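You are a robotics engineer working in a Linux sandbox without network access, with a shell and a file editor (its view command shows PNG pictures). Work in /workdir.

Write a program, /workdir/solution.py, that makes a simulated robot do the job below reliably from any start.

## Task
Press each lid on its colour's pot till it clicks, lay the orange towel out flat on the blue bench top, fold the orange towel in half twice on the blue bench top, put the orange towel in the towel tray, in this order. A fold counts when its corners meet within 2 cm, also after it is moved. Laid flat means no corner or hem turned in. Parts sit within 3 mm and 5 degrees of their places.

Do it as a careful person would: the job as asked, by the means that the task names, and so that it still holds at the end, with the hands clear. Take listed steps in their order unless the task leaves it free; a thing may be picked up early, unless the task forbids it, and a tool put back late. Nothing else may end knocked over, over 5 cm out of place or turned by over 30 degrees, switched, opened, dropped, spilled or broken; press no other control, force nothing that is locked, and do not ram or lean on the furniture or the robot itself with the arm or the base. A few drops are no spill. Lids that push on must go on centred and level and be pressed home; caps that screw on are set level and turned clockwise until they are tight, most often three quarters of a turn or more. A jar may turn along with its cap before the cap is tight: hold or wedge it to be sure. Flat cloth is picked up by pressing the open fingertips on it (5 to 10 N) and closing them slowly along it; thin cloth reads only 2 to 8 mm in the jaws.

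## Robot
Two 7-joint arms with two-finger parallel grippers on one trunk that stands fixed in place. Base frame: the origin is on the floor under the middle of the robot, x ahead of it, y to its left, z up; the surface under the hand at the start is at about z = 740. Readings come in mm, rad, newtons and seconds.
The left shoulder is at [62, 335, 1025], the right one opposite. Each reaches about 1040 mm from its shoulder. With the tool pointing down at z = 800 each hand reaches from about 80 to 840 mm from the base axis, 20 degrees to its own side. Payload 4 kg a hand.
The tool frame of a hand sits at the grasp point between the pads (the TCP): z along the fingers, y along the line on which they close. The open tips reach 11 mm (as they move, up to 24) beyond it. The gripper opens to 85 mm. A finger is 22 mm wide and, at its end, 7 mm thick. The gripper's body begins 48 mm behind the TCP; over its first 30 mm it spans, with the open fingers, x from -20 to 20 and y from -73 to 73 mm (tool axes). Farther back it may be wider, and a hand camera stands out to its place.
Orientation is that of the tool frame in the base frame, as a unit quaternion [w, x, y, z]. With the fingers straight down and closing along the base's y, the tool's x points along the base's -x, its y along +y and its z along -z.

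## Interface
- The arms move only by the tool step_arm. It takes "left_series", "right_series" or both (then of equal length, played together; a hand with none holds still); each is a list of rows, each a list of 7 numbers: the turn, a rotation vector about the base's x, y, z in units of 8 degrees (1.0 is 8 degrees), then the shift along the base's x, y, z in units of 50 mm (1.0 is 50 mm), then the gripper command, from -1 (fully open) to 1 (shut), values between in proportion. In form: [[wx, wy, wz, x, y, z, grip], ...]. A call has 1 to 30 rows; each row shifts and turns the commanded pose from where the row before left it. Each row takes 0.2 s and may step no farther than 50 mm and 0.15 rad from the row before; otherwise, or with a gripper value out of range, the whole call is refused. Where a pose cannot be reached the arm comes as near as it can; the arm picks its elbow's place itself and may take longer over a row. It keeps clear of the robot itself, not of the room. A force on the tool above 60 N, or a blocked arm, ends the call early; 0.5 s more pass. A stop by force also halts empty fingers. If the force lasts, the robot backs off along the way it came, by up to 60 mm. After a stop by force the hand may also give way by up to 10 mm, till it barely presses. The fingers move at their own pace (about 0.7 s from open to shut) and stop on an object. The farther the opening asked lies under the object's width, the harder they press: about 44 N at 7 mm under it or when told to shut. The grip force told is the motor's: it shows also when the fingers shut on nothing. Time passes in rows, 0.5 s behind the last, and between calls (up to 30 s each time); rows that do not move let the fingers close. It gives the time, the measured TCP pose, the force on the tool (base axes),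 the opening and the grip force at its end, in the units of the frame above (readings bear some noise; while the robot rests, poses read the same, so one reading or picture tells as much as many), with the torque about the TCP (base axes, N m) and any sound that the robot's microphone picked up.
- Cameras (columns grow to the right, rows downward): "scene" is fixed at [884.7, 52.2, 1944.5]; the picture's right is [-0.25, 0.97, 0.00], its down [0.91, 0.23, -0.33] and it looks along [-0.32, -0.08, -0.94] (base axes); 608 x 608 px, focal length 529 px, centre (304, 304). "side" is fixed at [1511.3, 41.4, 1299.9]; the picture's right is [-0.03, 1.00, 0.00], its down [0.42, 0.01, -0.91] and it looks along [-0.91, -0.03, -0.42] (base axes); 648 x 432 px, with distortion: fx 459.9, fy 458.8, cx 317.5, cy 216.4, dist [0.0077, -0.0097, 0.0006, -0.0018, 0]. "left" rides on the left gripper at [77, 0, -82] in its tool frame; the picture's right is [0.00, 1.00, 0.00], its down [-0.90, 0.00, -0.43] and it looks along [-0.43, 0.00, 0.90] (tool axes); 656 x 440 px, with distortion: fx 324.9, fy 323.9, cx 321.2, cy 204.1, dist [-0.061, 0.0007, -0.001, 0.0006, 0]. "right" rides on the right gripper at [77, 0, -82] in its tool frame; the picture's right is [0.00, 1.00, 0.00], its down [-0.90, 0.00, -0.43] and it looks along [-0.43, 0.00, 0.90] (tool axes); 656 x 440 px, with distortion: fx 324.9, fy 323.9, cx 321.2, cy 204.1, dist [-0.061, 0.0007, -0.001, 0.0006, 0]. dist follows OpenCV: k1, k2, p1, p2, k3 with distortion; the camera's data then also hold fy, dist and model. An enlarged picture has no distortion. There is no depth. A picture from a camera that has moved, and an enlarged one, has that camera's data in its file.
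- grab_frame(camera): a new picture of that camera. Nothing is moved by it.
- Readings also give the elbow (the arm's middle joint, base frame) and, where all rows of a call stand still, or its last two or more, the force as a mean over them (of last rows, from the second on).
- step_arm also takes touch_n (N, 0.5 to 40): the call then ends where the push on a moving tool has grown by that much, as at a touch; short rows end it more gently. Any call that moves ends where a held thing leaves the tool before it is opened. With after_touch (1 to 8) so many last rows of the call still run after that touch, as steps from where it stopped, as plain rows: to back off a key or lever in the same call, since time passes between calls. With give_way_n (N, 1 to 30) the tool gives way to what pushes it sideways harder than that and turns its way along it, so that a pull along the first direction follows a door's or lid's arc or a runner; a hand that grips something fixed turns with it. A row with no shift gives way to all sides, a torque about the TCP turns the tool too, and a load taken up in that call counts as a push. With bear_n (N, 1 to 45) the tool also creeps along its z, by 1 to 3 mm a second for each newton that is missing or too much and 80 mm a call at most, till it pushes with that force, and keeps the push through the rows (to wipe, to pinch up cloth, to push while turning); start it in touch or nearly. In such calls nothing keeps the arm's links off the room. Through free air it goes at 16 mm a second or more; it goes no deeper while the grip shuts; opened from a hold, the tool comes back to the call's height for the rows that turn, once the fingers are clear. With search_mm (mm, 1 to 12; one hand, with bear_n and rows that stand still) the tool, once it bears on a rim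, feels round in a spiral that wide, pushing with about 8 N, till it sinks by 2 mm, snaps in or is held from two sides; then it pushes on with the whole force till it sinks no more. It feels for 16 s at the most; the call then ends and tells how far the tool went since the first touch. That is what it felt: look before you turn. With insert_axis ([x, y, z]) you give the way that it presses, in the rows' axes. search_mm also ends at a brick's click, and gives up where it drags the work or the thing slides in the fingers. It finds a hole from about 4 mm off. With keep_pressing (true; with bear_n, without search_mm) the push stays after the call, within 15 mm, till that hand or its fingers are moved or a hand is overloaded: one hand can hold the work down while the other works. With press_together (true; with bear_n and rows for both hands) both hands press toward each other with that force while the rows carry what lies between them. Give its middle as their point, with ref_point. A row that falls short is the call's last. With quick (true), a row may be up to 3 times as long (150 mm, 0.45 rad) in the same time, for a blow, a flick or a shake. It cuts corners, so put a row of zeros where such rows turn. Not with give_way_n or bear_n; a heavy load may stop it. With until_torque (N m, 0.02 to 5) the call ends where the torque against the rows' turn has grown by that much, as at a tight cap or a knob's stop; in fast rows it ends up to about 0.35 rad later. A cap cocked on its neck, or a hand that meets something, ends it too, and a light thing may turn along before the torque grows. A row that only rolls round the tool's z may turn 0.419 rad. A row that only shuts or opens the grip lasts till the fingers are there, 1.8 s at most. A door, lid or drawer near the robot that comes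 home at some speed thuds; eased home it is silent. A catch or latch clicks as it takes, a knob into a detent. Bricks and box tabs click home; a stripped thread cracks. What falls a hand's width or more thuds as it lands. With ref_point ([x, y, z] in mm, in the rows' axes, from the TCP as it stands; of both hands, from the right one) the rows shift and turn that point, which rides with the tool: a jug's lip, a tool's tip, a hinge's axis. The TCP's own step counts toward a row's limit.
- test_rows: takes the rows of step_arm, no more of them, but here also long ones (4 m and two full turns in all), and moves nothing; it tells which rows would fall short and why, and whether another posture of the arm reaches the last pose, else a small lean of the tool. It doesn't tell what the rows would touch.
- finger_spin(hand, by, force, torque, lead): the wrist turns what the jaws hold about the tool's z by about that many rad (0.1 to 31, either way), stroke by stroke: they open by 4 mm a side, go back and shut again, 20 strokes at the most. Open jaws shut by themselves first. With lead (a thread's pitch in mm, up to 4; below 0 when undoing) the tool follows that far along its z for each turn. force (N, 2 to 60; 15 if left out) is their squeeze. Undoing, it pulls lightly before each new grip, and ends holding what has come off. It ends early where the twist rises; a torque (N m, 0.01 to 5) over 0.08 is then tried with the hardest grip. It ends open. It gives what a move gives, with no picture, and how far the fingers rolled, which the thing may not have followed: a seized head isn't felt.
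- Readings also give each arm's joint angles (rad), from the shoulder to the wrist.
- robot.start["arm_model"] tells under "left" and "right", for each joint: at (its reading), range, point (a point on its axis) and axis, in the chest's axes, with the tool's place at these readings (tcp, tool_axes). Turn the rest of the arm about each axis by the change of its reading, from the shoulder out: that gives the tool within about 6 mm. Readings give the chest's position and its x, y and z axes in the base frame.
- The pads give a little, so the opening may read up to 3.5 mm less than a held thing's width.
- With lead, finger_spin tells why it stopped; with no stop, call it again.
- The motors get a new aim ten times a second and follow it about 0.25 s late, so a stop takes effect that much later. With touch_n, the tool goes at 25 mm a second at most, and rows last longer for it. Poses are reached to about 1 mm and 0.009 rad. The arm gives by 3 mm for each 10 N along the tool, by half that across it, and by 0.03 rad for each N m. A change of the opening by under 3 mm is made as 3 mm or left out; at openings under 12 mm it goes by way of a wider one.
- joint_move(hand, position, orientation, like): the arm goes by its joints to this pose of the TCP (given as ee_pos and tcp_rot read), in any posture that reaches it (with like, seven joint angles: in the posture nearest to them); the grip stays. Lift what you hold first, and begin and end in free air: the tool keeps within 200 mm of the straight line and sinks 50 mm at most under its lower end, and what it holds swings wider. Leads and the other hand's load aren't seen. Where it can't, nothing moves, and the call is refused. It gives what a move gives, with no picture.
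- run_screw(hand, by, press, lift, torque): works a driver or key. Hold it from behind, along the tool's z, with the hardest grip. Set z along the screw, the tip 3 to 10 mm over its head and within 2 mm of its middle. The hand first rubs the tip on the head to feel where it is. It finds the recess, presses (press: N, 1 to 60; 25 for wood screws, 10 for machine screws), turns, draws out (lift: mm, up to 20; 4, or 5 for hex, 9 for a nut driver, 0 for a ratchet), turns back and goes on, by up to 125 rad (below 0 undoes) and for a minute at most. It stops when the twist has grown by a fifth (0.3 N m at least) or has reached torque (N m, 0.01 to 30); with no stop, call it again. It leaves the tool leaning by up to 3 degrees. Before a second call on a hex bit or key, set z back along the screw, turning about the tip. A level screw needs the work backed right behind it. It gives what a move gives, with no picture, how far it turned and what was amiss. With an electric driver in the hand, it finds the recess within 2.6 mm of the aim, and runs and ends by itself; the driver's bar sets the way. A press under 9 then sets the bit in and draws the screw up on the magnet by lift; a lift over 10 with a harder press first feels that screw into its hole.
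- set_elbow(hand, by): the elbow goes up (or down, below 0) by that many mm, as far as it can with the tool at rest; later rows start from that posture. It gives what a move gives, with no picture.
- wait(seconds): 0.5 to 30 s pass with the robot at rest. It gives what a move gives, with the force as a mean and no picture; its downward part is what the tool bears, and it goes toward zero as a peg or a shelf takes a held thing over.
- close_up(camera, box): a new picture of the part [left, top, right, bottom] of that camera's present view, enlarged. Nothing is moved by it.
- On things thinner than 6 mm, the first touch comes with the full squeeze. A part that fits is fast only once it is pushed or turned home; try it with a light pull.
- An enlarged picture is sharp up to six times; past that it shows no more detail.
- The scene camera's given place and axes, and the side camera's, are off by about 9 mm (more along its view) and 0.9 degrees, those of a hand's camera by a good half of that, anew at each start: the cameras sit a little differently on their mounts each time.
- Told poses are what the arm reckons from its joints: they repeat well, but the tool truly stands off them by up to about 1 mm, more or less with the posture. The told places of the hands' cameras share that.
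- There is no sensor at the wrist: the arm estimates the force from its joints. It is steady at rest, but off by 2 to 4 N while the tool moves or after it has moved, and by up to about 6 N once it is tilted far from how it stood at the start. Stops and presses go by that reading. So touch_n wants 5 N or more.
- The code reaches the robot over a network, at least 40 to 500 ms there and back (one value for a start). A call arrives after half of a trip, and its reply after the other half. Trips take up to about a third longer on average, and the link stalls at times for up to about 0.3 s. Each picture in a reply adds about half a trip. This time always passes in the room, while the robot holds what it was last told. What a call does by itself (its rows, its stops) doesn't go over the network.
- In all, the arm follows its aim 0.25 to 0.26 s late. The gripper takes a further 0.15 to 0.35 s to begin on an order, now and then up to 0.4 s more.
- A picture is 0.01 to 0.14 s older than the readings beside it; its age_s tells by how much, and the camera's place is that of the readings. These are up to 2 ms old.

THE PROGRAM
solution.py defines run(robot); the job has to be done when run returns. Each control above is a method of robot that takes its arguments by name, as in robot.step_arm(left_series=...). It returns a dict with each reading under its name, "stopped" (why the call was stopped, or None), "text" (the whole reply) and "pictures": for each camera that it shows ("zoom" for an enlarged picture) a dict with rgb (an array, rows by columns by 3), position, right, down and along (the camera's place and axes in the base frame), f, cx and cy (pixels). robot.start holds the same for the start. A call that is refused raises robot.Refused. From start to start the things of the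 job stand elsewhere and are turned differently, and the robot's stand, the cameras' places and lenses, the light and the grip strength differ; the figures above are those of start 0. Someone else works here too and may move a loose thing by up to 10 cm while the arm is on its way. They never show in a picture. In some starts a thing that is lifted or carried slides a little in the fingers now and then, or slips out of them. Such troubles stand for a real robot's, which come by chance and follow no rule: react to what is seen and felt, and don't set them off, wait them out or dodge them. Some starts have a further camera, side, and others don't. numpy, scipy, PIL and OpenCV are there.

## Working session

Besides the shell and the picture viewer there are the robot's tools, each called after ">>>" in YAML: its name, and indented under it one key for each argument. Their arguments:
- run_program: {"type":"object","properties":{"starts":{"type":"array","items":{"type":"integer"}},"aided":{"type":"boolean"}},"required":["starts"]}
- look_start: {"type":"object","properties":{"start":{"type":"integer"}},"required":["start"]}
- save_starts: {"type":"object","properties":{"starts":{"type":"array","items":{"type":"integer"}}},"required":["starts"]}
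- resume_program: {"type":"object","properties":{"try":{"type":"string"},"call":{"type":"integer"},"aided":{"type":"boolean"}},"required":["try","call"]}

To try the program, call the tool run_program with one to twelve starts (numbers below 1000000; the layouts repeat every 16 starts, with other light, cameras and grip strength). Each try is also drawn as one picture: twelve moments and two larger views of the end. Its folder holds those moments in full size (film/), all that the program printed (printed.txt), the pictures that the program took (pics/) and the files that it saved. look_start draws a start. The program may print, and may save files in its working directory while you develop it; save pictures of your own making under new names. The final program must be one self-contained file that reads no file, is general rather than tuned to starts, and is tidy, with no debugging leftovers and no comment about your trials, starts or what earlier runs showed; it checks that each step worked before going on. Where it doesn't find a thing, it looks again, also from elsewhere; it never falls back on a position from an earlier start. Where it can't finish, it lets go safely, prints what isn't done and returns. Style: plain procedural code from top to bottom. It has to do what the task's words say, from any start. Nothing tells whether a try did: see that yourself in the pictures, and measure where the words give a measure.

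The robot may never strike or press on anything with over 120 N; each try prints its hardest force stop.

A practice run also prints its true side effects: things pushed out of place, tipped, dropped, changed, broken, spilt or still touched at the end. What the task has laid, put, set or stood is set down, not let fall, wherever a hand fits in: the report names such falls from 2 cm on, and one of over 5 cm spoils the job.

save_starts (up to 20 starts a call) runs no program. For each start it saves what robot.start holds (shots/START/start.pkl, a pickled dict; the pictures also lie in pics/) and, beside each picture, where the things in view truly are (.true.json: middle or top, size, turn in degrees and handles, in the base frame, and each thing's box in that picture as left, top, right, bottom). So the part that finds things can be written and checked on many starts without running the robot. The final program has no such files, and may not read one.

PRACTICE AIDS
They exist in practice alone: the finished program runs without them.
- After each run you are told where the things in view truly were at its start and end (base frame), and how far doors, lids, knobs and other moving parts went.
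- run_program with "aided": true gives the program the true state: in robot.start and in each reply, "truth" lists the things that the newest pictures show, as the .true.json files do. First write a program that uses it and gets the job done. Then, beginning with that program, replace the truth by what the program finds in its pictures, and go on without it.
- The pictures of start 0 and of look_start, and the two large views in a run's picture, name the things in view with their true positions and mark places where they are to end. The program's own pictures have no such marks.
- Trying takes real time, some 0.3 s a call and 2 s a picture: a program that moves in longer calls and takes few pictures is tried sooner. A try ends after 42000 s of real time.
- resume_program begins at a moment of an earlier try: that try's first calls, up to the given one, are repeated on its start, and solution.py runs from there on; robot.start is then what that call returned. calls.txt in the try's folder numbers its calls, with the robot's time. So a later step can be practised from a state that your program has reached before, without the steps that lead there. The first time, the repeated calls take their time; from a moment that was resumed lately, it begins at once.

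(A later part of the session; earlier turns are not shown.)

```bash
cd /workdir && cat src/50_handling.py
```

```text
# ---------------------------------------------------------------- handling the towel
#
# A grip is a place, the direction along which the fingers close there, and the direction in which the cloth is to
# lead off toward the other hand. Cloth buckles best along its weave, so the fingers close along an edge if one shows.

PINCH_OPENING = 40.0
NIP_OPENING = 24.0   # takes up only the top one of several layers
EASING = 14.0        # how far a new pinch is lifted before its thickness is read
FIRM_GRIP = 17.0     # newtons
HEM_INSET, SIDE_INSET = 28.0, 18.0   # how far in from the hem and from the side a corner is pinched


class Lost(Exception):
    """The towel is not held, or does not lie, as it should."""


def thickness(hand):
    return float(reading(hand, "gripper_width"))


def has_cloth(hand):
    return aim[hand][6] == 0 and thickness(hand) >= 0.8


def fingertips(hand):
    return aim[hand][:3] + tool_axes(aim[hand])[:, 2] * tip_reach(aim[hand][6])


def tips_pose(place, height, yaw, opening, lean):
    """The pose that has its fingertips over a place, their lowest edge that high above the bench."""
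    at = pose(place, BENCH + height + 11 * np.sin(np.radians(length(lean))), yaw, opening, lean)
    return shifted(at, -tool_axes(at)[:, 2] * tip_reach(opening))


def level_pose(hand, place, height, yaw, opening, lean=(0, 0)):
    """A pose with both fingertips equally high, as near that yaw and lean as the reach allows."""
    outward = bearing(hand, place)
    askew = wrap(yaw - outward, 180)
    for swivel in range(0, 91, 10):
        eased = np.sign(askew) * min(swivel, abs(askew))
        way = heading(outward + askew - eased)
        for tilt in sorted(range(-24, 25 + swivel // 3, 2), key=lambda tilt: abs(tilt - way @ lean)):
            at = tips_pose(place, height, yaw - eased, opening, tilt * way)
            if within_reach(hand, at) and within_reach(hand, shifted(at, [0, 0, 45])):
                return at
    raise Lost


def holding(hand, place, height, lead, lean=(0, 0)):
    """The pose that holds the pinched cloth over a place, leading off from the fingers along `lead`."""
    outward = bearing(hand, place)
    yaw = outward + 180 + np.clip(wrap(angle_of(lead) - state["twist"][hand] - outward - 180), -140, 140)
    for tilt in sorted(range(-30, 82, 2), key=abs):
        at = tips_pose(place, height, yaw, 0, lean + tilt * heading(outward))
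        if within_reach(hand, at):
            break
    return at


def kept_apart(places, pose_for, least_lean=0):
    """Poses over a place for each hand, leant apart as far as wrists and cameras need; a far hand leans least."""
    for lean in np.arange(least_lean, 32, 2):
        toward = {hand: unit(places.get(OTHER[hand], place) - place) for hand, place in places.items()}
        poses = {hand: pose_for(hand, lean * min(1, 1 + way[0]) * way) for hand, way in toward.items()}
        wrists = [at[:3] - HAND_LENGTH * tool_axes(at)[:, 2] for at in poses.values()]
        cameras = [at[:3] + tool_axes(at) @ CAMERA_PLACE for at in poses.values()]
        if len(poses) == 1 or (length(wrists[0] - wrists[1]) > 240 and length(cameras[0] - cameras[1]) > 110):
            break
    return poses


def both_holding(middle, height, span, line=90.0, trail=0.0):
    """Both hands either side of a place, `line` pointing from the right one to the left one.

    The right hand's fingers lean by `trail` to the left of that line.
    """
    places = {hand: middle + SIDE[hand] * heading(line) * span / 2 for hand in HANDS}
    leans = {"left": 0, "right": trail * heading(line + 90)}
    return kept_apart(places, lambda hand, lean: holding(
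        hand, places[hand], height, -SIDE[hand] * heading(line), lean + leans[hand]))


def pinch_yaw(hand, place, closing, lead):
    """Of the two yaws that close the fingers along a direction, the one that leaves the wrist room to turn."""
    wanted = angle_of(lead) + 180 + 45 * SIDE[hand]
    middle = bearing(hand, place) + 180
    turn = wrap(wanted + wrap(angle_of(closing) + 90 - wanted, 180) - middle)
    return middle + (turn if abs(turn) <= 118 else wrap(turn + 180))


def pressing_poses(grips, opening, least_lean=0):
    """The poses that put the fingertips on the bench at these grips."""
    def pressing(hand, lean):
        return level_pose(hand, grips[hand][0], -2, pinch_yaw(hand, *grips[hand]), opening, lean)

    return kept_apart({hand: grip[0] for hand, grip in grips.items()}, pressing, least_lean)


def hover(poses, plan):
    """Brings the hands over these poses; tells whether the towel still lies as in the plan, if there is one."""
    if not all(travel(hand, shifted(at, [0, 0, 45]), height=at[2] + 90) for hand, at in poses.items()):
        raise Lost
    return plan is None or undisturbed(plan, poses)


def touch_down(poses, pile, plan=None):
    """Brings the fingertips down on cloth at most `pile` high, unless it has been moved; tells whether it did."""
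    if not hover(poses, plan):
        return False
    move({hand: shifted(at, [0, 0, pile + 6]) for hand, at in poses.items()}, step=20)
    move(poses, step=5, touch_n=6)
    return True


def finger_rows(hands, opening, pace, drift=None):
    """Legs that open or shut the fingers by `pace` a row, their tips level; each hand shifts by its drift meanwhile."""
    before = max(aim[hand][6] for hand in hands)
    legs = []
    for part in np.linspace(0, 1, round(abs(opening - before) / pace) + 1)[1:]:
        width = before + part * (opening - before)
        sink = tip_reach(before) - tip_reach(width)
        # Rows that also shift a little do not wait for the fingers, which then move evenly.
        legs.append({hand: shifted(aim[hand], sink * tool_axes(aim[hand])[:, 2]
                                   + part * (drift or {}).get(hand, np.array([0.5, 0, 0])), width) for hand in hands})
    return legs


def work_fingers(hands, opening, force, drift=None):
    """Opens or shuts the fingers slowly while they press on the cloth."""
    move({"rows": 2}, *finger_rows(hands, opening, 5, drift), bear_n=force)


def tighten(hands):
    """Jaws that have come to rest on cloth without squeezing it do so once they are slackened and shut again."""
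    for _ in range(3):
        slack = [hand for hand in hands if thickness(hand) > 1 and reading(hand, "grasp_force") < FIRM_GRIP]
        if slack:
            note('slack', [(hand, thickness(hand), float(reading(hand, 'grasp_force'))) for hand in slack])  #dev
            move(*[{"rows": rows, **{hand: shifted(aim[hand], [0, 0, rise], part * (thickness(hand) + 3)) for hand in slack}}
                   for rise, part, rows in ((-8, 0, 2), (-9, 1, 2), (-8, 0, 4), (0, 0, 2))])


def ease_up(grips):
    """Lifts new holds a little: the fingers only shut fully, and show what they have, once they are off the bench."""
    halfway, lifted = ({hand: shifted(aim[hand], [0, 0, part * EASING]) for hand in grips} for part in (0.5, 1))
    move(halfway, {"rows": 1}, lifted, {"rows": 1}, step=EASING / 4)
    tighten(grips)
    for hand, (place, closing, lead) in grips.items():
        state["twist"][hand] = angle_of(lead) - aim[hand][5]
        note('pinched', hand, np.round(place), 'w', thickness(hand), 'g', reading(hand, 'grasp_force'), 'lean', round(length(aim[hand][3:5])), 'twist', round(wrap(state['twist'][hand])))  #dev


def ease_down(hands):
    move({hand: shifted(aim[hand], [0, 0, -EASING]) for hand in hands}, step=EASING / 4)


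def withdraw(hands):
    move({hand: shifted(aim[hand], -50 * tool_axes(aim[hand])[:, 2]) for hand in hands}, step=17)


def let_go(hands, opening=50.0):
    set_opening(hands, opening)
    withdraw(hands)


def undo_pinch(hands, opening):
    """Presses the pinched cloth on the bench again, and spreads it with the opening fingers."""
    ease_down(hands)
    work_fingers(hands, opening, 6)
    withdraw(hands)


def pinch(grips, pile, plan=None, opening=PINCH_OPENING, only=HANDS, least_lean=0):
    """Presses the open fingertips on the cloth and closes them along it; tells whether each hand holds a fold."""
    poses = {hand: at for hand, at in pressing_poses(grips, opening, least_lean).items() if hand in only}
    if not touch_down(poses, pile, plan):
        return False
    work_fingers(poses, 0, 9)
    ease_up({hand: grips[hand] for hand in poses})
    if all(thickness(hand) > 1 for hand in poses):
        return True
    undo_pinch(poses, opening)
    return False


def smooth_out(strokes, pile):
    """Sets two fingertips down at a place and spreads them: one holds the cloth, the other wipes it outward."""
    grips = {hand: (place + 6 * outward, outward, -outward) for hand, (place, outward) in strokes.items()}
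    poses = pressing_poses(grips, 12)
    closing = {hand: heading(at[5] + 90) for hand, at in poses.items()}
    outward = {hand: way * np.sign(way @ strokes[hand][1]) for hand, way in closing.items()}
    touch_down({hand: shifted(at, [0, 0, 0, *(2 * outward[hand])]) for hand, at in poses.items()}, pile)
    work_fingers(strokes, 70, 7, {hand: np.append(29 * way, 0) for hand, way in outward.items()})
    withdraw(strokes)
    report('smoothed')  #dev


def fingers_fit(place, closing):
    reach = PINCH_OPENING / 2 + 14
    return all(room_at(point) > 3 for point in patch(place, closing, (-reach, 0, reach), left_of(closing), (-13, 13)))


def corner_grip(corner, deep=False):
    """A grip at a point of the outline where the fingers have room, or None."""
    tip, hem, side, inward = (corner[part] for part in ("tip", "hem", "side", "inward"))
    grips = [(tip + depth * inward, heading(angle_of(inward) + turn), inward)
             for depth in (32, 44, 56) for turn in (0, 30, -30, 60, -60)]
    if corner["woven"] and deep:
        grips.insert(0, (tip + 60 * inward, side, inward))
    elif corner["woven"]:
        grips[:0] = [(tip + (SIDE_INSET + more) * hem + (HEM_INSET + further) * side, side, hem)
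                     for more, further in ((0, 0), (12, 0), (0, 12))]
    return next((grip for grip in grips if fingers_fit(*grip[:2])), None)


def take_corner(hand, corner, deep=False, first_opening=PINCH_OPENING):
    """Looks closely at a point of the outline and pinches it up; gives it as seen then, or None."""
    expected = corner["tip"]
    for opening in (first_opening, PINCH_OPENING):
        grip = corner_grip(corner, deep)
        if grip is None:
            return None
        turn = wrap(pinch_yaw(hand, *grip) - bearing(hand, grip[0]) - 180)
        plan = plan_of(look(hand, corner["tip"] + 10 * corner["inward"], BENCH, 250, np.clip(turn, -90, 90)))
        close = [seen for seen in corners_of(plan) if length(seen["tip"] - expected) < 45]
        note('examine', hand, np.round(corner['tip']), [(np.round(c['tip']), c['flaws']) for c in close])  #dev
        if close and close[0]["flaw"] < max(1, corner["flaw"]):
            corner = close[0]
        elif close:
            corner = dict(corner, tip=nearest([seen["tip"] for seen in close], expected, 45))
        grip = corner_grip(corner, deep)
        if grip is None or not share(plan, "cloth", grip[0]):
            return None
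        if pinch({hand: grip}, 14.0 if corner["flaw"] < 1 else 30.0, opening=opening):
            return corner
    return None


def carry(*legs, step=40.0):
    """Moves hands that hold the towel, and makes sure that they still do."""
    arrived = move(*legs, step=step)
    if not arrived or not all(has_cloth(hand) for hand in HANDS if any(hand in leg for leg in legs)):
        raise Lost


def held_line():
    """Middle, span and direction of the line from the right hand's fingertips to the left one's."""
    left, right = fingertips("left")[:2], fingertips("right")[:2]
    return (left + right) / 2, length(left - right), angle_of(left - right)


def hoist(to, height, span, line):
    """Lifts the towel with both hands till it hangs free, then takes it over a place."""
    middle, _, start = held_line()
    turn = wrap(line - start)
    carry({hand: leant_out(hand, shifted(aim[hand], [0, 0, 20])) for hand in HANDS}, step=10)
    carry(*[both_holding(middle + part ** 2 * (to - middle), 20 + min(1, 1.6 * part) * (height - 20), span,
                         start + part * turn) for part in np.linspace(0, 1, 9)[1:]], step=32)


def tauten(middle, height, most):
    """Draws the hands apart till the cloth between them pulls; gives a span that keeps it nearly taut."""
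    taut = not move(both_holding(middle, height, most), step=2.5, touch_n=8)
    span = held_line()[1] - 7 * taut
    note('taut', taut, round(span), reading('left', 'ft_force'), reading('right', 'ft_force'))  #dev
    return span


def laying_path(end, direction, hanging, last_height=5.0):
    """Places and heights for a hold that lets hanging cloth touch down trailing, and lays it out up to `end`."""
    stations = [(1.25 * hanging + 70, hanging + 7), (hanging + 10, hanging - 18), (hanging - 40, hanging - 38),
                (40, 28), (0, last_height)]
    return [(end - way * direction, height) for way, height in stations]


def put_down():
    """Lowers whatever the hands still hold onto the free strip of bench and lets go of it."""
    holders = [hand for hand in HANDS if has_cloth(hand)]
    if len(holders) == 2:
        move(both_holding(strip_place(330), 330, min(held_line()[1], 240)))
    for hand in HANDS:
        if hand not in holders[:1] and length(aim[hand][:3] - rest_pose(hand)[:3]) > 30:
            let_go([hand])
            park(hand)
    for hand in holders[:1]:
        lead = (0, -SIDE[hand])
        move({hand: leant_out(hand, shifted(aim[hand], [0, 0, max(0.0, 930 - aim[hand][2])]))},
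             {hand: holding(hand, strip_place(400), 420, lead)}, {hand: holding(hand, strip_place(130), 20, lead), "step": 30})
        let_go([hand])
```

```bash
cd /workdir && cat src/60_spread.py; cat dev/common.py; cat dev/exp37.py dev/expB.py; cat dev/two.sh; cat build.py
```

```text
# ---------------------------------------------------------------- laying it out flat

HEM_SPAN = TOWEL_WIDTH - 2 * SIDE_INSET   # between two holds on the corners of a hem
HEM_DROP = TOWEL_LENGTH - HEM_INSET - 8   # how far the towel hangs down from them
CLEAN = 0.8                               # the most flaw that a corner may have to be trusted as one of the towel's own


def hand_for(corner):
    """The hand that, holding this corner, has the hem hanging on the robot's side of its fingers."""
    return "left" if left_of(corner["hem"]) @ corner["side"] > 0 else "right"


def can_pinch(hand, corner):
    try:
        pressing_poses({hand: corner_grip(corner)}, PINCH_OPENING)
    except Lost:
        return False
    return True


def take_hold(plan, stacked, skip):
    """Pinches the towel at its best corner after `skip` of them; gives the hand, and whether that corner is clean."""
    corners = [corner for corner in corners_of(plan) if corner_grip(corner)]
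    for corner in (corners[skip:] + corners[:skip])[:4]:
        fitting = hand_for(corner) if corner["woven"] else "left" if corner["inward"][1] < 0 else "right"
        hand = fitting if can_pinch(fitting, corner) else OTHER[fitting]
        park(OTHER[hand])
        taken = take_corner(hand, corner, first_opening=PINCH_OPENING if corner["woven"] and not stacked else NIP_OPENING)
        if taken:
            return hand, taken["flaw"] < CLEAN and hand_for(taken) == hand
    raise Lost


def trail_out(hand):
    """Hangs the towel from a hand and trails it out on the bench; gives the corners at its end, the best first."""
    side = SIDE[hand]
    rise = leant_out(hand, shifted(aim[hand], [0, 0, max(0.0, 930 - aim[hand][2])]))
    carry({hand: rise}, {hand: holding(hand, strip_place(210, -side * 140), 530, (0, -side))}, {"rows": 3})
    carry({hand: holding(hand, strip_place(210, side * 120), 270, (0, -side))},
          {hand: holding(hand, strip_place(210, side * 225), 150, (0, -side))}, step=30)
    expected = strip_place(210, -side * 60)
    plan = plan_of(look(OTHER[hand], expected, BENCH, 400, side * 90 - bearing(OTHER[hand], expected)))
    trailing = [corner for corner in corners_of(plan)
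                if length(corner["tip"] - fingertips(hand)[:2]) > 215 and side * corner["inward"][1] > -0.2]
    note('trailing', [(np.round(c['tip']), c['flaws']) for c in trailing])  #dev
    return sorted(trailing, key=lambda corner: 40 * np.clip(corner["flaw"], 1, 2) + side * corner["tip"][1])


def leave_lying(hand):
    """Lowers a hold to the bench and lets go, without disturbing the rest of the towel."""
    park(OTHER[hand])
    place = np.clip(fingertips(hand)[:2], strip_place(0, -160), strip_place(600, 160))
    move({hand: holding(hand, place, 15, (0, -SIDE[hand]))}, step=30)
    let_go([hand])


def lay_as_triangle(keeper):
    """Lays the towel down from two opposite ends and lets go of one; the corners between point to the robot."""
    free, side = OTHER[keeper], SIDE[keeper]
    span = np.clip(held_line()[1] - 10, 240, 320)
    carry(both_holding(strip_place(200), 280, span), both_holding(strip_place(150), 390, span))
    span = tauten(strip_place(150), 390, 390)
    carry(both_holding(strip_place(20), 330, span), {"rows": 2}, step=25)
    side_view()  #dev
    aside = next((side * way for way in range(-20, 90, 10)
                  if room_at(strip_place(360, side * (way - span / 2))) > 60), side * 90)
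    carry(both_holding(strip_place(125), 215, span), both_holding(strip_place(320, aside), 72, span),
          both_holding(strip_place(360, aside), 68, span), step=26)
    carry({free: holding(free, strip_place(360, aside - side * (span / 2 - 15)), 20, (0, side))}, step=20)
    let_go([free])
    raise_elbow(keeper)


def take_other_end_of_hem(keeper):
    """Looks for the corner whose hem runs to the hand that holds the triangle, and pinches it with the other."""
    free, held = OTHER[keeper], fingertips(keeper)[:2]
    corners = corners_of(plan_of(look(free, held - [200, SIDE[keeper] * 150], BENCH, 380)))
    note('peaks', keeper, np.round(held), [(np.round(c['tip']), round(float(c['flaw']), 1), round(c['hem'] @ unit(held - c['tip']), 2), round(length(held - c['tip']))) for c in corners])  #dev
    for corner in corners:
        to_keeper = held - corner["tip"]
        if corner["woven"] and corner["hem"] @ unit(to_keeper) > 0.88 and 155 < length(to_keeper) < TOWEL_WIDTH + 5:
            return take_corner(free, corner) is not None
    return False


def take_hem_by_triangle(plan, stacked, skip):
    """Tries to get hold of both ends of a hem of the crumpled towel; where it cannot, it leaves cleaner corners bare."""
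    keeper, trusted = take_hold(plan, stacked, skip)
    trailing = trail_out(keeper)
    trusted = trusted and thickness(keeper) < 3.5
    note('keeper', keeper, trusted, thickness(keeper), [round(float(c['flaw']), 1) for c in trailing])  #dev
    if trusted or all(corner["flaw"] >= CLEAN for corner in trailing):
        if any(take_corner(OTHER[keeper], corner, deep=trusted) for corner in trailing[:2]):
            lay_as_triangle(keeper)
            if take_other_end_of_hem(keeper):
                return True
    leave_lying(keeper)
    return False


def take_bare_hem(ends):
    """Pinches both ends of a hem at once; tells whether it has them."""
    left, right = sorted(ends, key=lambda end: -end["tip"][1] - 0.15 * SIDE[hand_for(end)] * TOWEL_WIDTH / 2)
    return pinch({"left": corner_grip(left), "right": corner_grip(right)}, 24)


def lay_from_hem():
    """Lays the towel down toward the robot, till the held hem is past the bench's edge and can fall open there."""
    span = np.clip(held_line()[1], 200, HEM_SPAN - 8)
    hoist(strip_place(300), HEM_DROP + 45, span, 90)
    span = tauten(strip_place(300), HEM_DROP + 45, HEM_SPAN)
    path = laying_path(strip_place(-24), heading(180), HEM_DROP)
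    carry(both_holding(path[0][0], HEM_DROP + 30, span), both_holding(*path[0], span), {"rows": 2}, step=25)
    side_view()  #dev
    beyond = strip_place(max(-50, 212 - state["near"]))
    carry(*[both_holding(*station, span) for station in path[1:-1]], both_holding(beyond, 12, span), step=24)
    report('laid')  #dev
    let_go(HANDS)


def hangs_over_edge(outline):
    """Whether the towel lies open across the bench's near edge."""
    at_edge = outline[outline[:, 0] < state["near"] + 22]
    far_end = outline[outline[:, 0] > outline[:, 0].max() - 70]
    return len(at_edge) > 0 and np.ptp(at_edge[:, 1]) > 200 and np.ptp(far_end[:, 1]) > 250


def front():
    """How far in from the near edge the hands can work on a hem."""
    return max(28, 315 - state["near"])


def draw_in(plan):
    """Presses the shut fingertips on the towel's far end and slides it till all of it is on the bench."""
    shape = shape_of(plan)
    far = shape["corners"][np.argsort(shape["corners"][:, 0])[2:]]
    across = unit(far[0] - far[1]) * np.sign(far[0][1] - far[1][1])
    start, goal = far.mean(0) + 75 * left_of(across), strip_place(front() + TOWEL_LENGTH - 75)

    def pressing(part):
        way = unit(across + part * (heading(90) - across))
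        return {hand: level_pose(hand, start + part * (goal - start) + SIDE[hand] * 122 * way, -2, 180, 0) for hand in HANDS}

    touch_down(pressing(0), 12)
    move({"rows": 2}, *[{hand: shifted(at, [0, 0, 2]) for hand, at in pressing(part).items()}
                        for part in np.linspace(0.1, 1, 10)], step=16, bear_n=7)
    withdraw(HANDS)


def lies_flat(shape):
    """Whether the towel shows its full size, straight edges and all four corners."""
    full_size = np.all(shape["sizes"] > [TOWEL_LENGTH - 6, TOWEL_WIDTH - 15])
    return full_size and shape["ends"].max() < 14 and shape["gaps"].max() < 9 and shape["stray"] < 2.5


def nearly_flat(shape):
    return np.all(shape["sizes"] > [TOWEL_LENGTH - 70, TOWEL_WIDTH - 14]) and shape["stray"] < 4.2


def smooth_corners(shape):
    """Wipes out the corners that are curled or turned in, and the near hem if that is folded back."""
    along, folded_back = shape["along"], TOWEL_LENGTH - shape["sizes"][0]
    for end in (-1, 1):
        strokes = {}
        for corner, gap in zip(shape["corners"], shape["gaps"]):
            side = np.sign((corner - shape["centre"]) @ left_of(along))
            hand, outward = "left" if side > 0 else "right", unit(end * along + side * left_of(along))
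            if end * (corner - shape["centre"]) @ along < 0:
                continue
            if end < 0 and folded_back > 12:
                strokes[hand] = (corner + (folded_back + 26) * along - side * 30 * left_of(along), -along)
            elif gap > 6:
                strokes[hand] = (corner - max(70, 2 * gap + 26) * outward, outward)
        note('strokes', end, list(strokes))  #dev
        if strokes:
            for hand in set(HANDS) - set(strokes):
                park(hand)
            smooth_out(strokes, 14)


def spread_towel(stacked):
    """Lays the towel out flat, choosing each move by how it lies; gives its plan.

    `stacked` tells that it may still be folded, so that what looks like a corner is several of them.
    """
    draws = wipes = hem_grasps = losses = 0
    while True:
        plan = overview()
        shape = shape_of(plan)
        if lies_flat(shape):
            return plan
        stacked = stacked and not nearly_flat(shape)
        hems = [hem for hem in bare_hems(plan) if all(corner_grip(end) for end in hem)]
        try:
            if hangs_over_edge(plan["outline"]) and draws < 2 and not stacked:
                note('ACTION draw')  #dev
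                draws += 1
                draw_in(plan)
            elif nearly_flat(shape) and wipes < 1:
                note('ACTION smooth')  #dev
                wipes += 1
                smooth_corners(shape)
            elif state["reply"]["time"] > state["deadline"]:
                raise Trouble("the towel could not be laid out flat in time")
            else:
                note('ACTION', hem_grasps, [[(np.round(c['tip']), round(float(c['flaw']), 1)) for c in hem] for hem in hems])  #dev
                if hems and hem_grasps < 3 and not stacked:
                    hem_grasps += 1
                    held = take_bare_hem(hems[-1 if nearly_flat(shape) else 0])
                else:
                    hem_grasps = 0
                    held = take_hem_by_triangle(plan, stacked, losses % 3)
                stacked, losses = False, 0
                if held:
                    lay_from_hem()
                    draws = wipes = 0
        except Lost:
            note('LOST', __import__('traceback').format_exc().split('File')[-2:])  #dev
            losses += 1
            put_down()
def truth(name):
    for t in state['reply'].get('truth',[]):
        if t['name']==name: return t
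def own(): return np.array(truth('orange towel')['own_corners'])
def dev_zone():
    import os,json,glob
    n=int(os.getcwd().split('start')[-1]); state['n']=n; T={}
    for f in sorted(glob.glob(f'/workdir/shots/{n%16}/pics/*.true.json')):
        d=json.load(open(f)); T.update({t['name']:t for t in (d if isinstance(d,list) else d['things'])})
    b=T['blue bench top']['top']; t=T['tray']; a=np.radians(t['yaw'])
    edge=t['top'][1]-120*abs(np.sin(a))-150*abs(np.cos(a))
    state['near']=b[0]-359; state['middle']=(edge+b[1]-270)/2; state['T']=T; state['rack']=(np.array([state['near']+199,b[1]-300]),heading(0),np.array([152,30]))
    state['tray']=(np.array(t['top'][:2]),heading(wrap(t['yaw']+90,180)),np.array([150,120])); state['twist']={h:180 for h in HANDS}; state['deadline']=1e9
def dev_start(robot,resume=False):
    import pickle
    robot = Trace(robot); globals()['note'] = robot.note
    if resume:
        state.update(robot=robot,reply=robot.start,told='')
        for h in HANDS:
            aim[h]=pose((0,0),0,bearing(h,reading(h,'ee_pos'))+180,0 if thickness(h)<12 else thickness(h)); adopt_measured_pose(h)
    else: take_over(robot)
    dev_zone(); M=pickle.load(open('/workdir/dev/mounts.pkl','rb'))
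    if state['n'] in M: mount.update(M[state['n']])
    elif not resume: survey()
def rel(tag,mid=None,line=None):
    if mid is None: mid,_,line=held_line()
    o=own(); a=heading(line); note('REL',tag,[(round((p[:2]-mid)@a),round((p[:2]-mid)@left_of(a)),round(p[2]-740)) for p in o],'most',round(max(length(p-q) for p in o for q in o)),'flat',round(max(length((p-q)[:2]) for p in o for q in o)),'top',truth('orange towel')['top_z'],[(thickness(h),float(reading(h,'grasp_force')),float(reading(h,'ft_force')[2])) for h in HANDS])
def pics():
    for h in HANDS: state['robot'].grab_frame(camera=h)
    side_view()
def slant_pose(hand,target,distance,extra,turn=0):
    out=bearing(hand,target)+turn; at=pose((0,0),0,out+180,OPEN,(23+extra)*heading(out))
    at[:3]=target-tool_axes(at)@(CAMERA_PLACE+distance*SIGHT_LINE); return at
def zoom(hand,target,half=55):
    v=snap(hand); c=to_pixels(v,target)[0]; c=np.clip(c,[half*1.5,half],[655-half*1.5,439-half])
    state['robot'].close_up(camera=hand,box=[int(c[0]-half*1.5),int(c[1]-half),int(c[0]+half*1.5),int(c[1]+half)])
def moved(tag,o0):
    note('MOVED',tag,np.round(own()-o0).astype(int).tolist(),'top',truth('orange towel')['top_z'],[(thickness(h),float(reading(h,'grasp_force'))) for h in HANDS],np.round(fingertips('right'),1))
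def side_zoom(target,half=45):
    if 'side' not in state['cams']: return
    p=state['cams']['side']; d=np.array(target)-p['position']; z=d@np.array(p['along'])
    c=np.array([p['cx']+p['f']*(d@np.array(p['right']))/z,p['cy']+p['f']*(d@np.array(p['down']))/z])
    state['robot'].close_up(camera='side',box=[int(c[0]-half*1.5),int(c[1]-half),int(c[0]+half*1.5),int(c[1]+half)])
def cams(robot):
    state['cams']={}
    for c in ('side','scene'):
        try: state['cams'][c]=state['robot'].grab_frame(camera=c)['pictures'][c]
        except state['robot'].Refused: pass
import os
def lg(tag):
    o=own(); note('LG',tag,'tips',np.round(fingertips('right')-[0,0,740]).astype(int).tolist(),np.round(fingertips('left')-[0,0,740]).astype(int).tolist(),np.round(o-[0,0,740]).astype(int).tolist(),'most',round(max(length(p-q) for p in o for q in o)),thickness('right'),thickness('left'),np.round(aim['right'][3:5]),np.round(aim['left'][3:5]))
def report(tag):
    if truth('orange towel') and tag not in('down','shut','before press','pressed'): lg(tag)
    if tag in('station','hanging') and 'side' in state['cams']: side_zoom((fingertips('left')+fingertips('right'))*[.5,.5,.25]+[0,0,370],40+(fingertips('right')[2]-740)/5)
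def P(lags,ways=(-148,-24,20,62,94,92,56,26,-4),hs=(264,238,216,172,134,126,82,42,9),cuts=(4,7)):
    st=list(zip(ways,hs,lags)); c=(0,*cuts,len(st)); return tuple(tuple(st[a:b]) for a,b in zip(c,c[1:]))
V={87:P([0]*9),88:P([11,11,11,11,11,10,6,2,0]),89:P([16,16,16,16,15,13,6,2,0],(-148,-24,20,58,78,74,48,20,-4),(264,238,216,172,134,120,82,42,9))}
def run(robot):
    n=int(os.path.basename(os.getcwd()).split('_')[0])
    dev_start(robot,True); state['half width']=240; cams(robot)
    globals()['FOLD_PATH']=V.get(n,FOLD_PATH)
    plan=overview(430,own().mean(0)[:2]+[100,0])
    try:
        plan=fold_again(plan); shape_of(plan); note('STAGE fold2')
        if n not in V: put_in_tray(plan); note('STAGE tray')
    except Lost: note('LOST',__import__('traceback').format_exc().split('File')[-2:])
TOWEL_TIME = 450
def report(tag):
    for t in state['reply'].get('truth', []):
        if t['name'] == 'orange towel':
            o = np.array(t['own_corners']); d = lambda i, j: round(length(o[i] - o[j]))
            note('REPORT', tag, 'hems', d(0, 1), d(3, 2), 'sides', d(0, 3), d(1, 2), 'diag', d(0, 2), d(1, 3), 'top', t['top_z'], 'open', t['lies_open'], np.round(o - [0, 0, 740]).astype(int).tolist())
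    if tag in ('eased','hanging','station'): side_view()
#!/bin/bash
# two.sh RUN...: logs and a sheet of the zooms of these runs
cd /workdir; date; rm -f v/p_*.png
for r in "$@"; do d=$(basename runs/${r}_start*); echo $d; grep "## " runs/$d/trace.txt | cut -c1-215; tail -3 runs/$d/printed.txt; python3 dev/zs.py $d zoom 5 384 && cp v/a.png v/p_$r.png; done
python3 -c "
import cv2,glob,numpy as np
cv2.imwrite('/workdir/v/a.png',np.vstack([cv2.imread(f) for f in sorted(glob.glob('/workdir/v/p_*.png'))]))"
"""build.py [final] [runfile]: joins src/*.py into solution.py"""
import sys,glob,re
final='final' in sys.argv
alt=[a for a in sys.argv[1:] if a.endswith('.py')]
files=sorted(glob.glob('/workdir/src/[0-9]*.py'))
text=''.join(open(f).read() for f in files)+''.join('\n\n'+open(f).read() for f in alt)
if final: text=''.join(l for l in text.splitlines(True) if not l.rstrip().endswith('#dev'))
else: text=text.replace('import cv2\n',"import sys; sys.path.insert(0,'/workdir/dev')\nfrom tracer import Trace\nnote=lambda *a:None\nimport cv2\n",1)
open('/workdir/solution.py','w').write(text)
compile(text,'solution.py','exec'); print(len(text.splitlines()),'lines')
```

```bash
cd /workdir && cat src/30_lids.py
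```

```text
# ---------------------------------------------------------------- pots and lids

PAINTS = {"red": (1, 10, 0.42), "yellow": (50, 12, 0.55), "green": (110, 30, 0.35), "purple": (270, 28, 0.35)}
POT_TOP, PAINT_RADIUS = BENCH + 46, 17.9
LID_MIDDLE, LID_RADIUS = BENCH + 9, 24.5
LID_SINK = 6.2   # a lid that has come down this far from its pot's top sits over the rim all round
POT_SIDE_SPOTS = [(480, -420), (720, -420), (420, -620), (650, -620), (450, -220), (720, -220)]


def discs(view, colour, z, radius, tolerance):
    """Centres of the round patches of a colour that would have about that radius at the level z."""
    mask = tinted(view["hsv"], *PAINTS[colour]).astype(np.uint8)
    centres = []
    for outline in outlines(cv2.morphologyEx(mask, cv2.MORPH_OPEN, np.ones((3, 3))), 120):
        centre, size, scatter = fit_circle(on_level(view, outline, z))
        if abs(size / radius - 1) < tolerance and scatter < 0.055 * radius:
            centres.append(centre)
    return centres


def ring(place, radius, z):
    return [np.append(place + radius * heading(angle), z) for angle in range(0, 360, 15)]


def open_pots(view, colour):
    """Centres of the patches of paint of a colour; the white rim round them tells them from lids."""
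    def saturation(centre, radius):
        return np.median(sample(view, view["hsv"][..., 1], ring(centre, radius, POT_TOP)))

    return [centre for centre in discs(view, colour, POT_TOP, PAINT_RADIUS, 0.13)
            if saturation(centre, PAINT_RADIUS + 3) < 0.62 * saturation(centre, 5)]


def lid_at(view, colour, place):
    """Whether a lid's colour shows all round a place on the bench."""
    return sample(view, tinted(view["hsv"], *PAINTS[colour][:2], 0.2), ring(place, 17, BENCH + 12)).mean() > 0.8


def nearest(places, to, within):
    close = [place for place in places if length(place - to) < within]
    return min(close, key=lambda place: length(place - to)) if close else None


def note_lids(view):
    """Remembers the lids that lie on the bench in this view; gives those seen."""
    seen = {}
    for colour in PAINTS:
        for centre in discs(view, colour, LID_MIDDLE, LID_RADIUS + 0.7, 0.09):
            if all(length(centre - pot) > 45 for pot in state["pots"].values()):
                seen[colour] = centre
    state["lids"].update(seen)
    return seen


def find_pots():
    pots = state["pots"]
    for turn in (0, 70, -70):
        for spot in POT_SIDE_SPOTS:
            view = look("right", spot, POT_TOP, 420, turn)
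            for colour in PAINTS:
                for centre in open_pots(view, colour):
                    pots.setdefault(colour, centre)
            if len(pots) == len(PAINTS):
                return
    raise Trouble("not all pots were found")


def calibrate(hand, viewpoints):
    """Finds how a hand's camera sits on its mount by looking at the open pots from several sides.

    The right hand also measures where the pots stand; the left one takes their places as given.
    """
    colours = list(PAINTS)
    pots = np.array([state["pots"][colour] for colour in colours])
    sightings = []
    for count, (offset, distance, turn) in enumerate(viewpoints, 1):
        view = look(hand, pots.mean(0) + offset, POT_TOP, distance, turn)
        for index, colour in enumerate(colours):
            centre = nearest(open_pots(view, colour), pots[index], 35)
            if centre is not None:
                sightings.append((index, view, np.append(centre, POT_TOP) - view["place"]))
        if count >= 5 and len(sightings) >= 16:
            break
    if len(sightings) < 6:
        raise Trouble(f"the {hand} camera does not see the pots")

    def misfit(guess):
        misses = [guess[:3] / 20, guess[3:6] * 40, guess[6:] * (0.001 if hand == "right" else 10)]
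        for index, view, ray in sightings:
            place = view["place"] + view["tool"] @ guess[:3]
            ray = Rotation.from_rotvec(view["tool"] @ guess[3:6]).apply(ray)
            hit = place + ray * (POT_TOP - place[2]) / ray[2]
            misses.append(hit[:2] - pots[index] - guess[6:].reshape(-1, 2)[index])
        return np.concatenate(misses)

    best = least_squares(misfit, np.zeros(6 + pots.size), x_scale="jac", loss="soft_l1").x
    note('calib', hand, len(sightings), np.round(best[:3], 1), np.round(np.degrees(best[3:6]), 2), 'rms', misfit(best)[14:].std().round(2), np.round(pots + best[6:].reshape(-1, 2), 1).tolist())  #dev
    mount[hand] = best[:6]
    state["pots"] = dict(zip(colours, pots + best[6:].reshape(-1, 2)))


def survey():
    state.update(pots={}, lids={})
    find_pots()
    calibrate("right", [((0, -70), 190, -90), ((0, 40), 260, -80), ((0, 0), 380, 0), ((0, -40), 230, 90),
                        ((0, 70), 190, 80), ((70, 0), 220, 40), ((-70, 0), 220, -40)])
    for spot in POT_SIDE_SPOTS[:2]:
        note_lids(look("right", spot, BENCH, 430))
    park("right")
    move({"right": shifted(aim["right"], [-100, -60, 0])})
    calibrate("left", [((0, 0), 330, 0), ((0, 20), 230, -50), ((0, 0), 280, 60), ((-40, 30), 200, 10),
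                       ((60, 30), 260, -20), ((0, 60), 300, 30), ((-60, 0), 320, -60)])
    park("left")


def find_lid(colour):
    """Looks round until the lid is seen on the bench: where it lay last, then all over this side."""
    spots = [state["lids"].pop(colour)] if colour in state["lids"] else []
    for turn in (0, 70, -70):
        for spot in spots + POT_SIDE_SPOTS:
            if colour in note_lids(look("right", spot, BENCH, 430, turn)):
                return
    raise Trouble(f"the {colour} lid was not found")


def lid_grip(colour):
    """The pose that takes a lid by its rim with the most room for the fingers.

    A far lid is reached by leaning about the closing line, which keeps it level between the pads.
    """
    lid = state["lids"][colour]
    pots = np.array(list(state["pots"].values()))
    middle, along = pots.mean(0), np.linalg.svd(pots - pots.mean(0))[2][0]
    rack = [(middle + along * way, 32, 42) for way in np.arange(-140, 141, 20)]
    others = [(place, LID_RADIUS, 42) for name, place in state["lids"].items() if name != colour]
    obstacles = rack + others + [(pot, LID_RADIUS + 8, 68) for pot in pots]
    choices = []
    for turn in range(-90, 91, 10):
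        yaw = bearing("right", lid) + 180 + turn
        closing, across = heading(yaw + 90), heading(yaw + 180)
        room = min(length(np.maximum(np.abs([(place - lid) @ closing, (place - lid) @ across]) - [span, 11], 0))
                   - radius for place, radius, span in obstacles)
        for lean in range(0, 46, 3):
            at = pose(lid, BENCH + 2.5 + 11 * np.sin(np.radians(lean)), yaw, 64, lean * across)
            at[:3] -= tool_axes(at)[:, 2] * tip_reach(2 * LID_RADIUS)
            if within_reach("right", at) and within_reach("right", shifted(at, [0, 0, 90])):
                choices.append((min(room, 15) - 0.3 * lean - 0.02 * abs(turn), at))
                break
    if not choices:
        raise Trouble(f"the {colour} lid is out of reach")
    return max(choices, key=lambda choice: choice[0])[1]


def holds_lid():
    return abs(reading("right", "gripper_width") - 2 * LID_RADIUS + 1) < 4


def pick_lid(colour):
    """Takes a lid off the bench; gives the pose it was taken in, or None."""
    if colour not in state["lids"]:
        find_lid(colour)
    for _ in range(4):
        expected = state["lids"][colour]
        travel("right", shifted(lid_grip(colour), [0, 0, 90], OPEN))
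        if colour not in note_lids(snap("right")):
            if not any(colour in note_lids(look("right", expected, BENCH, 240, turn)) for turn in (60, -60)):
                find_lid(colour)
        if length(state["lids"][colour] - expected) > 15:
            continue
        grip = lid_grip(colour)
        note('lid', colour, np.round(state['lids'][colour], 1), np.round(grip, 1))  #dev
        travel("right", shifted(grip, [0, 0, 24]), height=grip[2] + 70)
        if lid_at(snap("right"), colour, state["lids"][colour]):
            break
    else:
        return None
    move({"right": grip}, step=5, touch_n=7)
    if reading("right", "ee_pos")[2] < grip[2] + 4:
        set_opening(["right"], 0)
        if holds_lid():
            return grip
        set_opening(["right"], grip[6])
    move({"right": shifted(aim["right"], [0, 0, 90])})
    return None


def heard_click():
    return any("heard" in line and ("snap" in line or "click" in line) for line in state["told"].splitlines())


def bring_lid(colour, grip):
    """Carries the held lid over its pot; gives the pose that has it level with the pot's top, or None."""
    lid, pot = state["lids"][colour], state["pots"][colour]
    turn = wrap(bearing("right", pot) - bearing("right", lid))
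    spin = Rotation.from_euler("z", turn, degrees=True).as_matrix()[:2, :2]
    seat = pose(pot + spin @ (grip[:2] - lid), grip[2] + POT_TOP - BENCH, grip[5] + turn, 0, spin @ grip[3:5])
    lifted = shifted(aim["right"], [0, 0, POT_TOP - BENCH + 12])
    if not (move({"right": lifted}, {"right": shifted(seat, [*(45 * heading(seat[5])), 14])}, step=30) and holds_lid()):
        return None
    seen = nearest(open_pots(snap("right"), colour), pot, 120)
    note('pot', colour, np.round(pot, 1), seen)  #dev
    if seen is not None and length(seen - pot) > 3:
        seat = shifted(seat, seen - pot)
        state["pots"][colour] = seen
    seat = shifted(seat, inject(colour))  #dev
    arrived = move({"right": shifted(seat, [0, 0, 12])}, {"right": shifted(seat, [0, 0, 3])}, step=15)
    return seat if arrived and holds_lid() else None


def seat_lid(seat):
    """Lowers the lid onto its pot, and feels round on the rim if need be; tells whether it sank over the rim."""
    move({"right": shifted(seat, [0, 0, -12])}, step=2, touch_n=6)
    deep_enough = max(seat[2], aim["right"][2] - 0.5) - LID_SINK
    if aim["right"][2] > deep_enough and not heard_click():
        move({"right": aim["right"], "rows": 2}, bear_n=10, search_mm=4, insert_axis=[0, 0, -1])
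    note('seated', round(seat[2] - aim['right'][2], 1), np.round(aim['right'][:2] - seat[:2], 1))  #dev
    return heard_click() or aim["right"][2] < deep_enough


def put_lid_back(grip):
    above, near, down = ({"right": shifted(grip, [0, 0, rise], 0)} for rise in (POT_TOP - BENCH + 16, 18, -3))
    move({"right": shifted(aim["right"], [0, 0, 20])}, above, near, step=25)
    move(down, step=3, touch_n=6)


def press_lid_home(colour):
    """Presses the middle of a seated lid with the shut fingertips, harder and harder; tells whether it clicked."""
    pot = state["pots"][colour]
    on_top = pose(pot, POT_TOP + 5 + tip_reach(0), bearing("right", pot) + 180, 0)
    if not travel("right", shifted(on_top, [0, 0, 30]), height=on_top[2] + 30):
        return False
    set_opening(["right"], 0)
    move({"right": shifted(on_top, [0, 0, 8])}, step=15)
    move({"right": shifted(on_top, [0, 0, -3])}, step=3, touch_n=6)
    for _ in range(10):
        if heard_click() or reading("right", "ft_force")[2] > 47:
            break
        if not move({"right": shifted(aim["right"], [0, 0, -3])}, step=1.5):
            break
    clicked = heard_click()
    move({"right": shifted(on_top, [0, 0, 60])})
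    return clicked


def cap_pot(colour):
    """Puts a lid on its pot and presses it till it clicks; a lid that does not seat is set down and taken afresh."""
    for _ in range(6):
        grip = pick_lid(colour)
        if grip is None:
            continue
        seat = bring_lid(colour, grip)
        seated = seat is not None and seat_lid(seat)
        clicked = seated and heard_click()
        if not seated and holds_lid():
            put_lid_back(grip)
        set_opening(["right"], grip[6])
        move({"right": shifted(aim["right"], [0, 0, 45 if seated else 90])})
        if seated and (clicked or press_lid_home(colour) or press_lid_home(colour)):
            del state["lids"][colour]
            return
    raise Trouble(f"the {colour} lid did not click onto its pot")


def cap_pots():
    survey()
    for colour in PAINTS:
        cap_pot(colour)
    park("right")
def inject(colour):  #dev
    if not state.get('inject') or colour in state.setdefault('injected', []): return [0, 0]  #dev
    state['injected'].append(colour); way = state['inject'] * heading(np.random.default_rng().uniform(0, 360)); note('inject', np.round(way, 1)); return way  #dev
```

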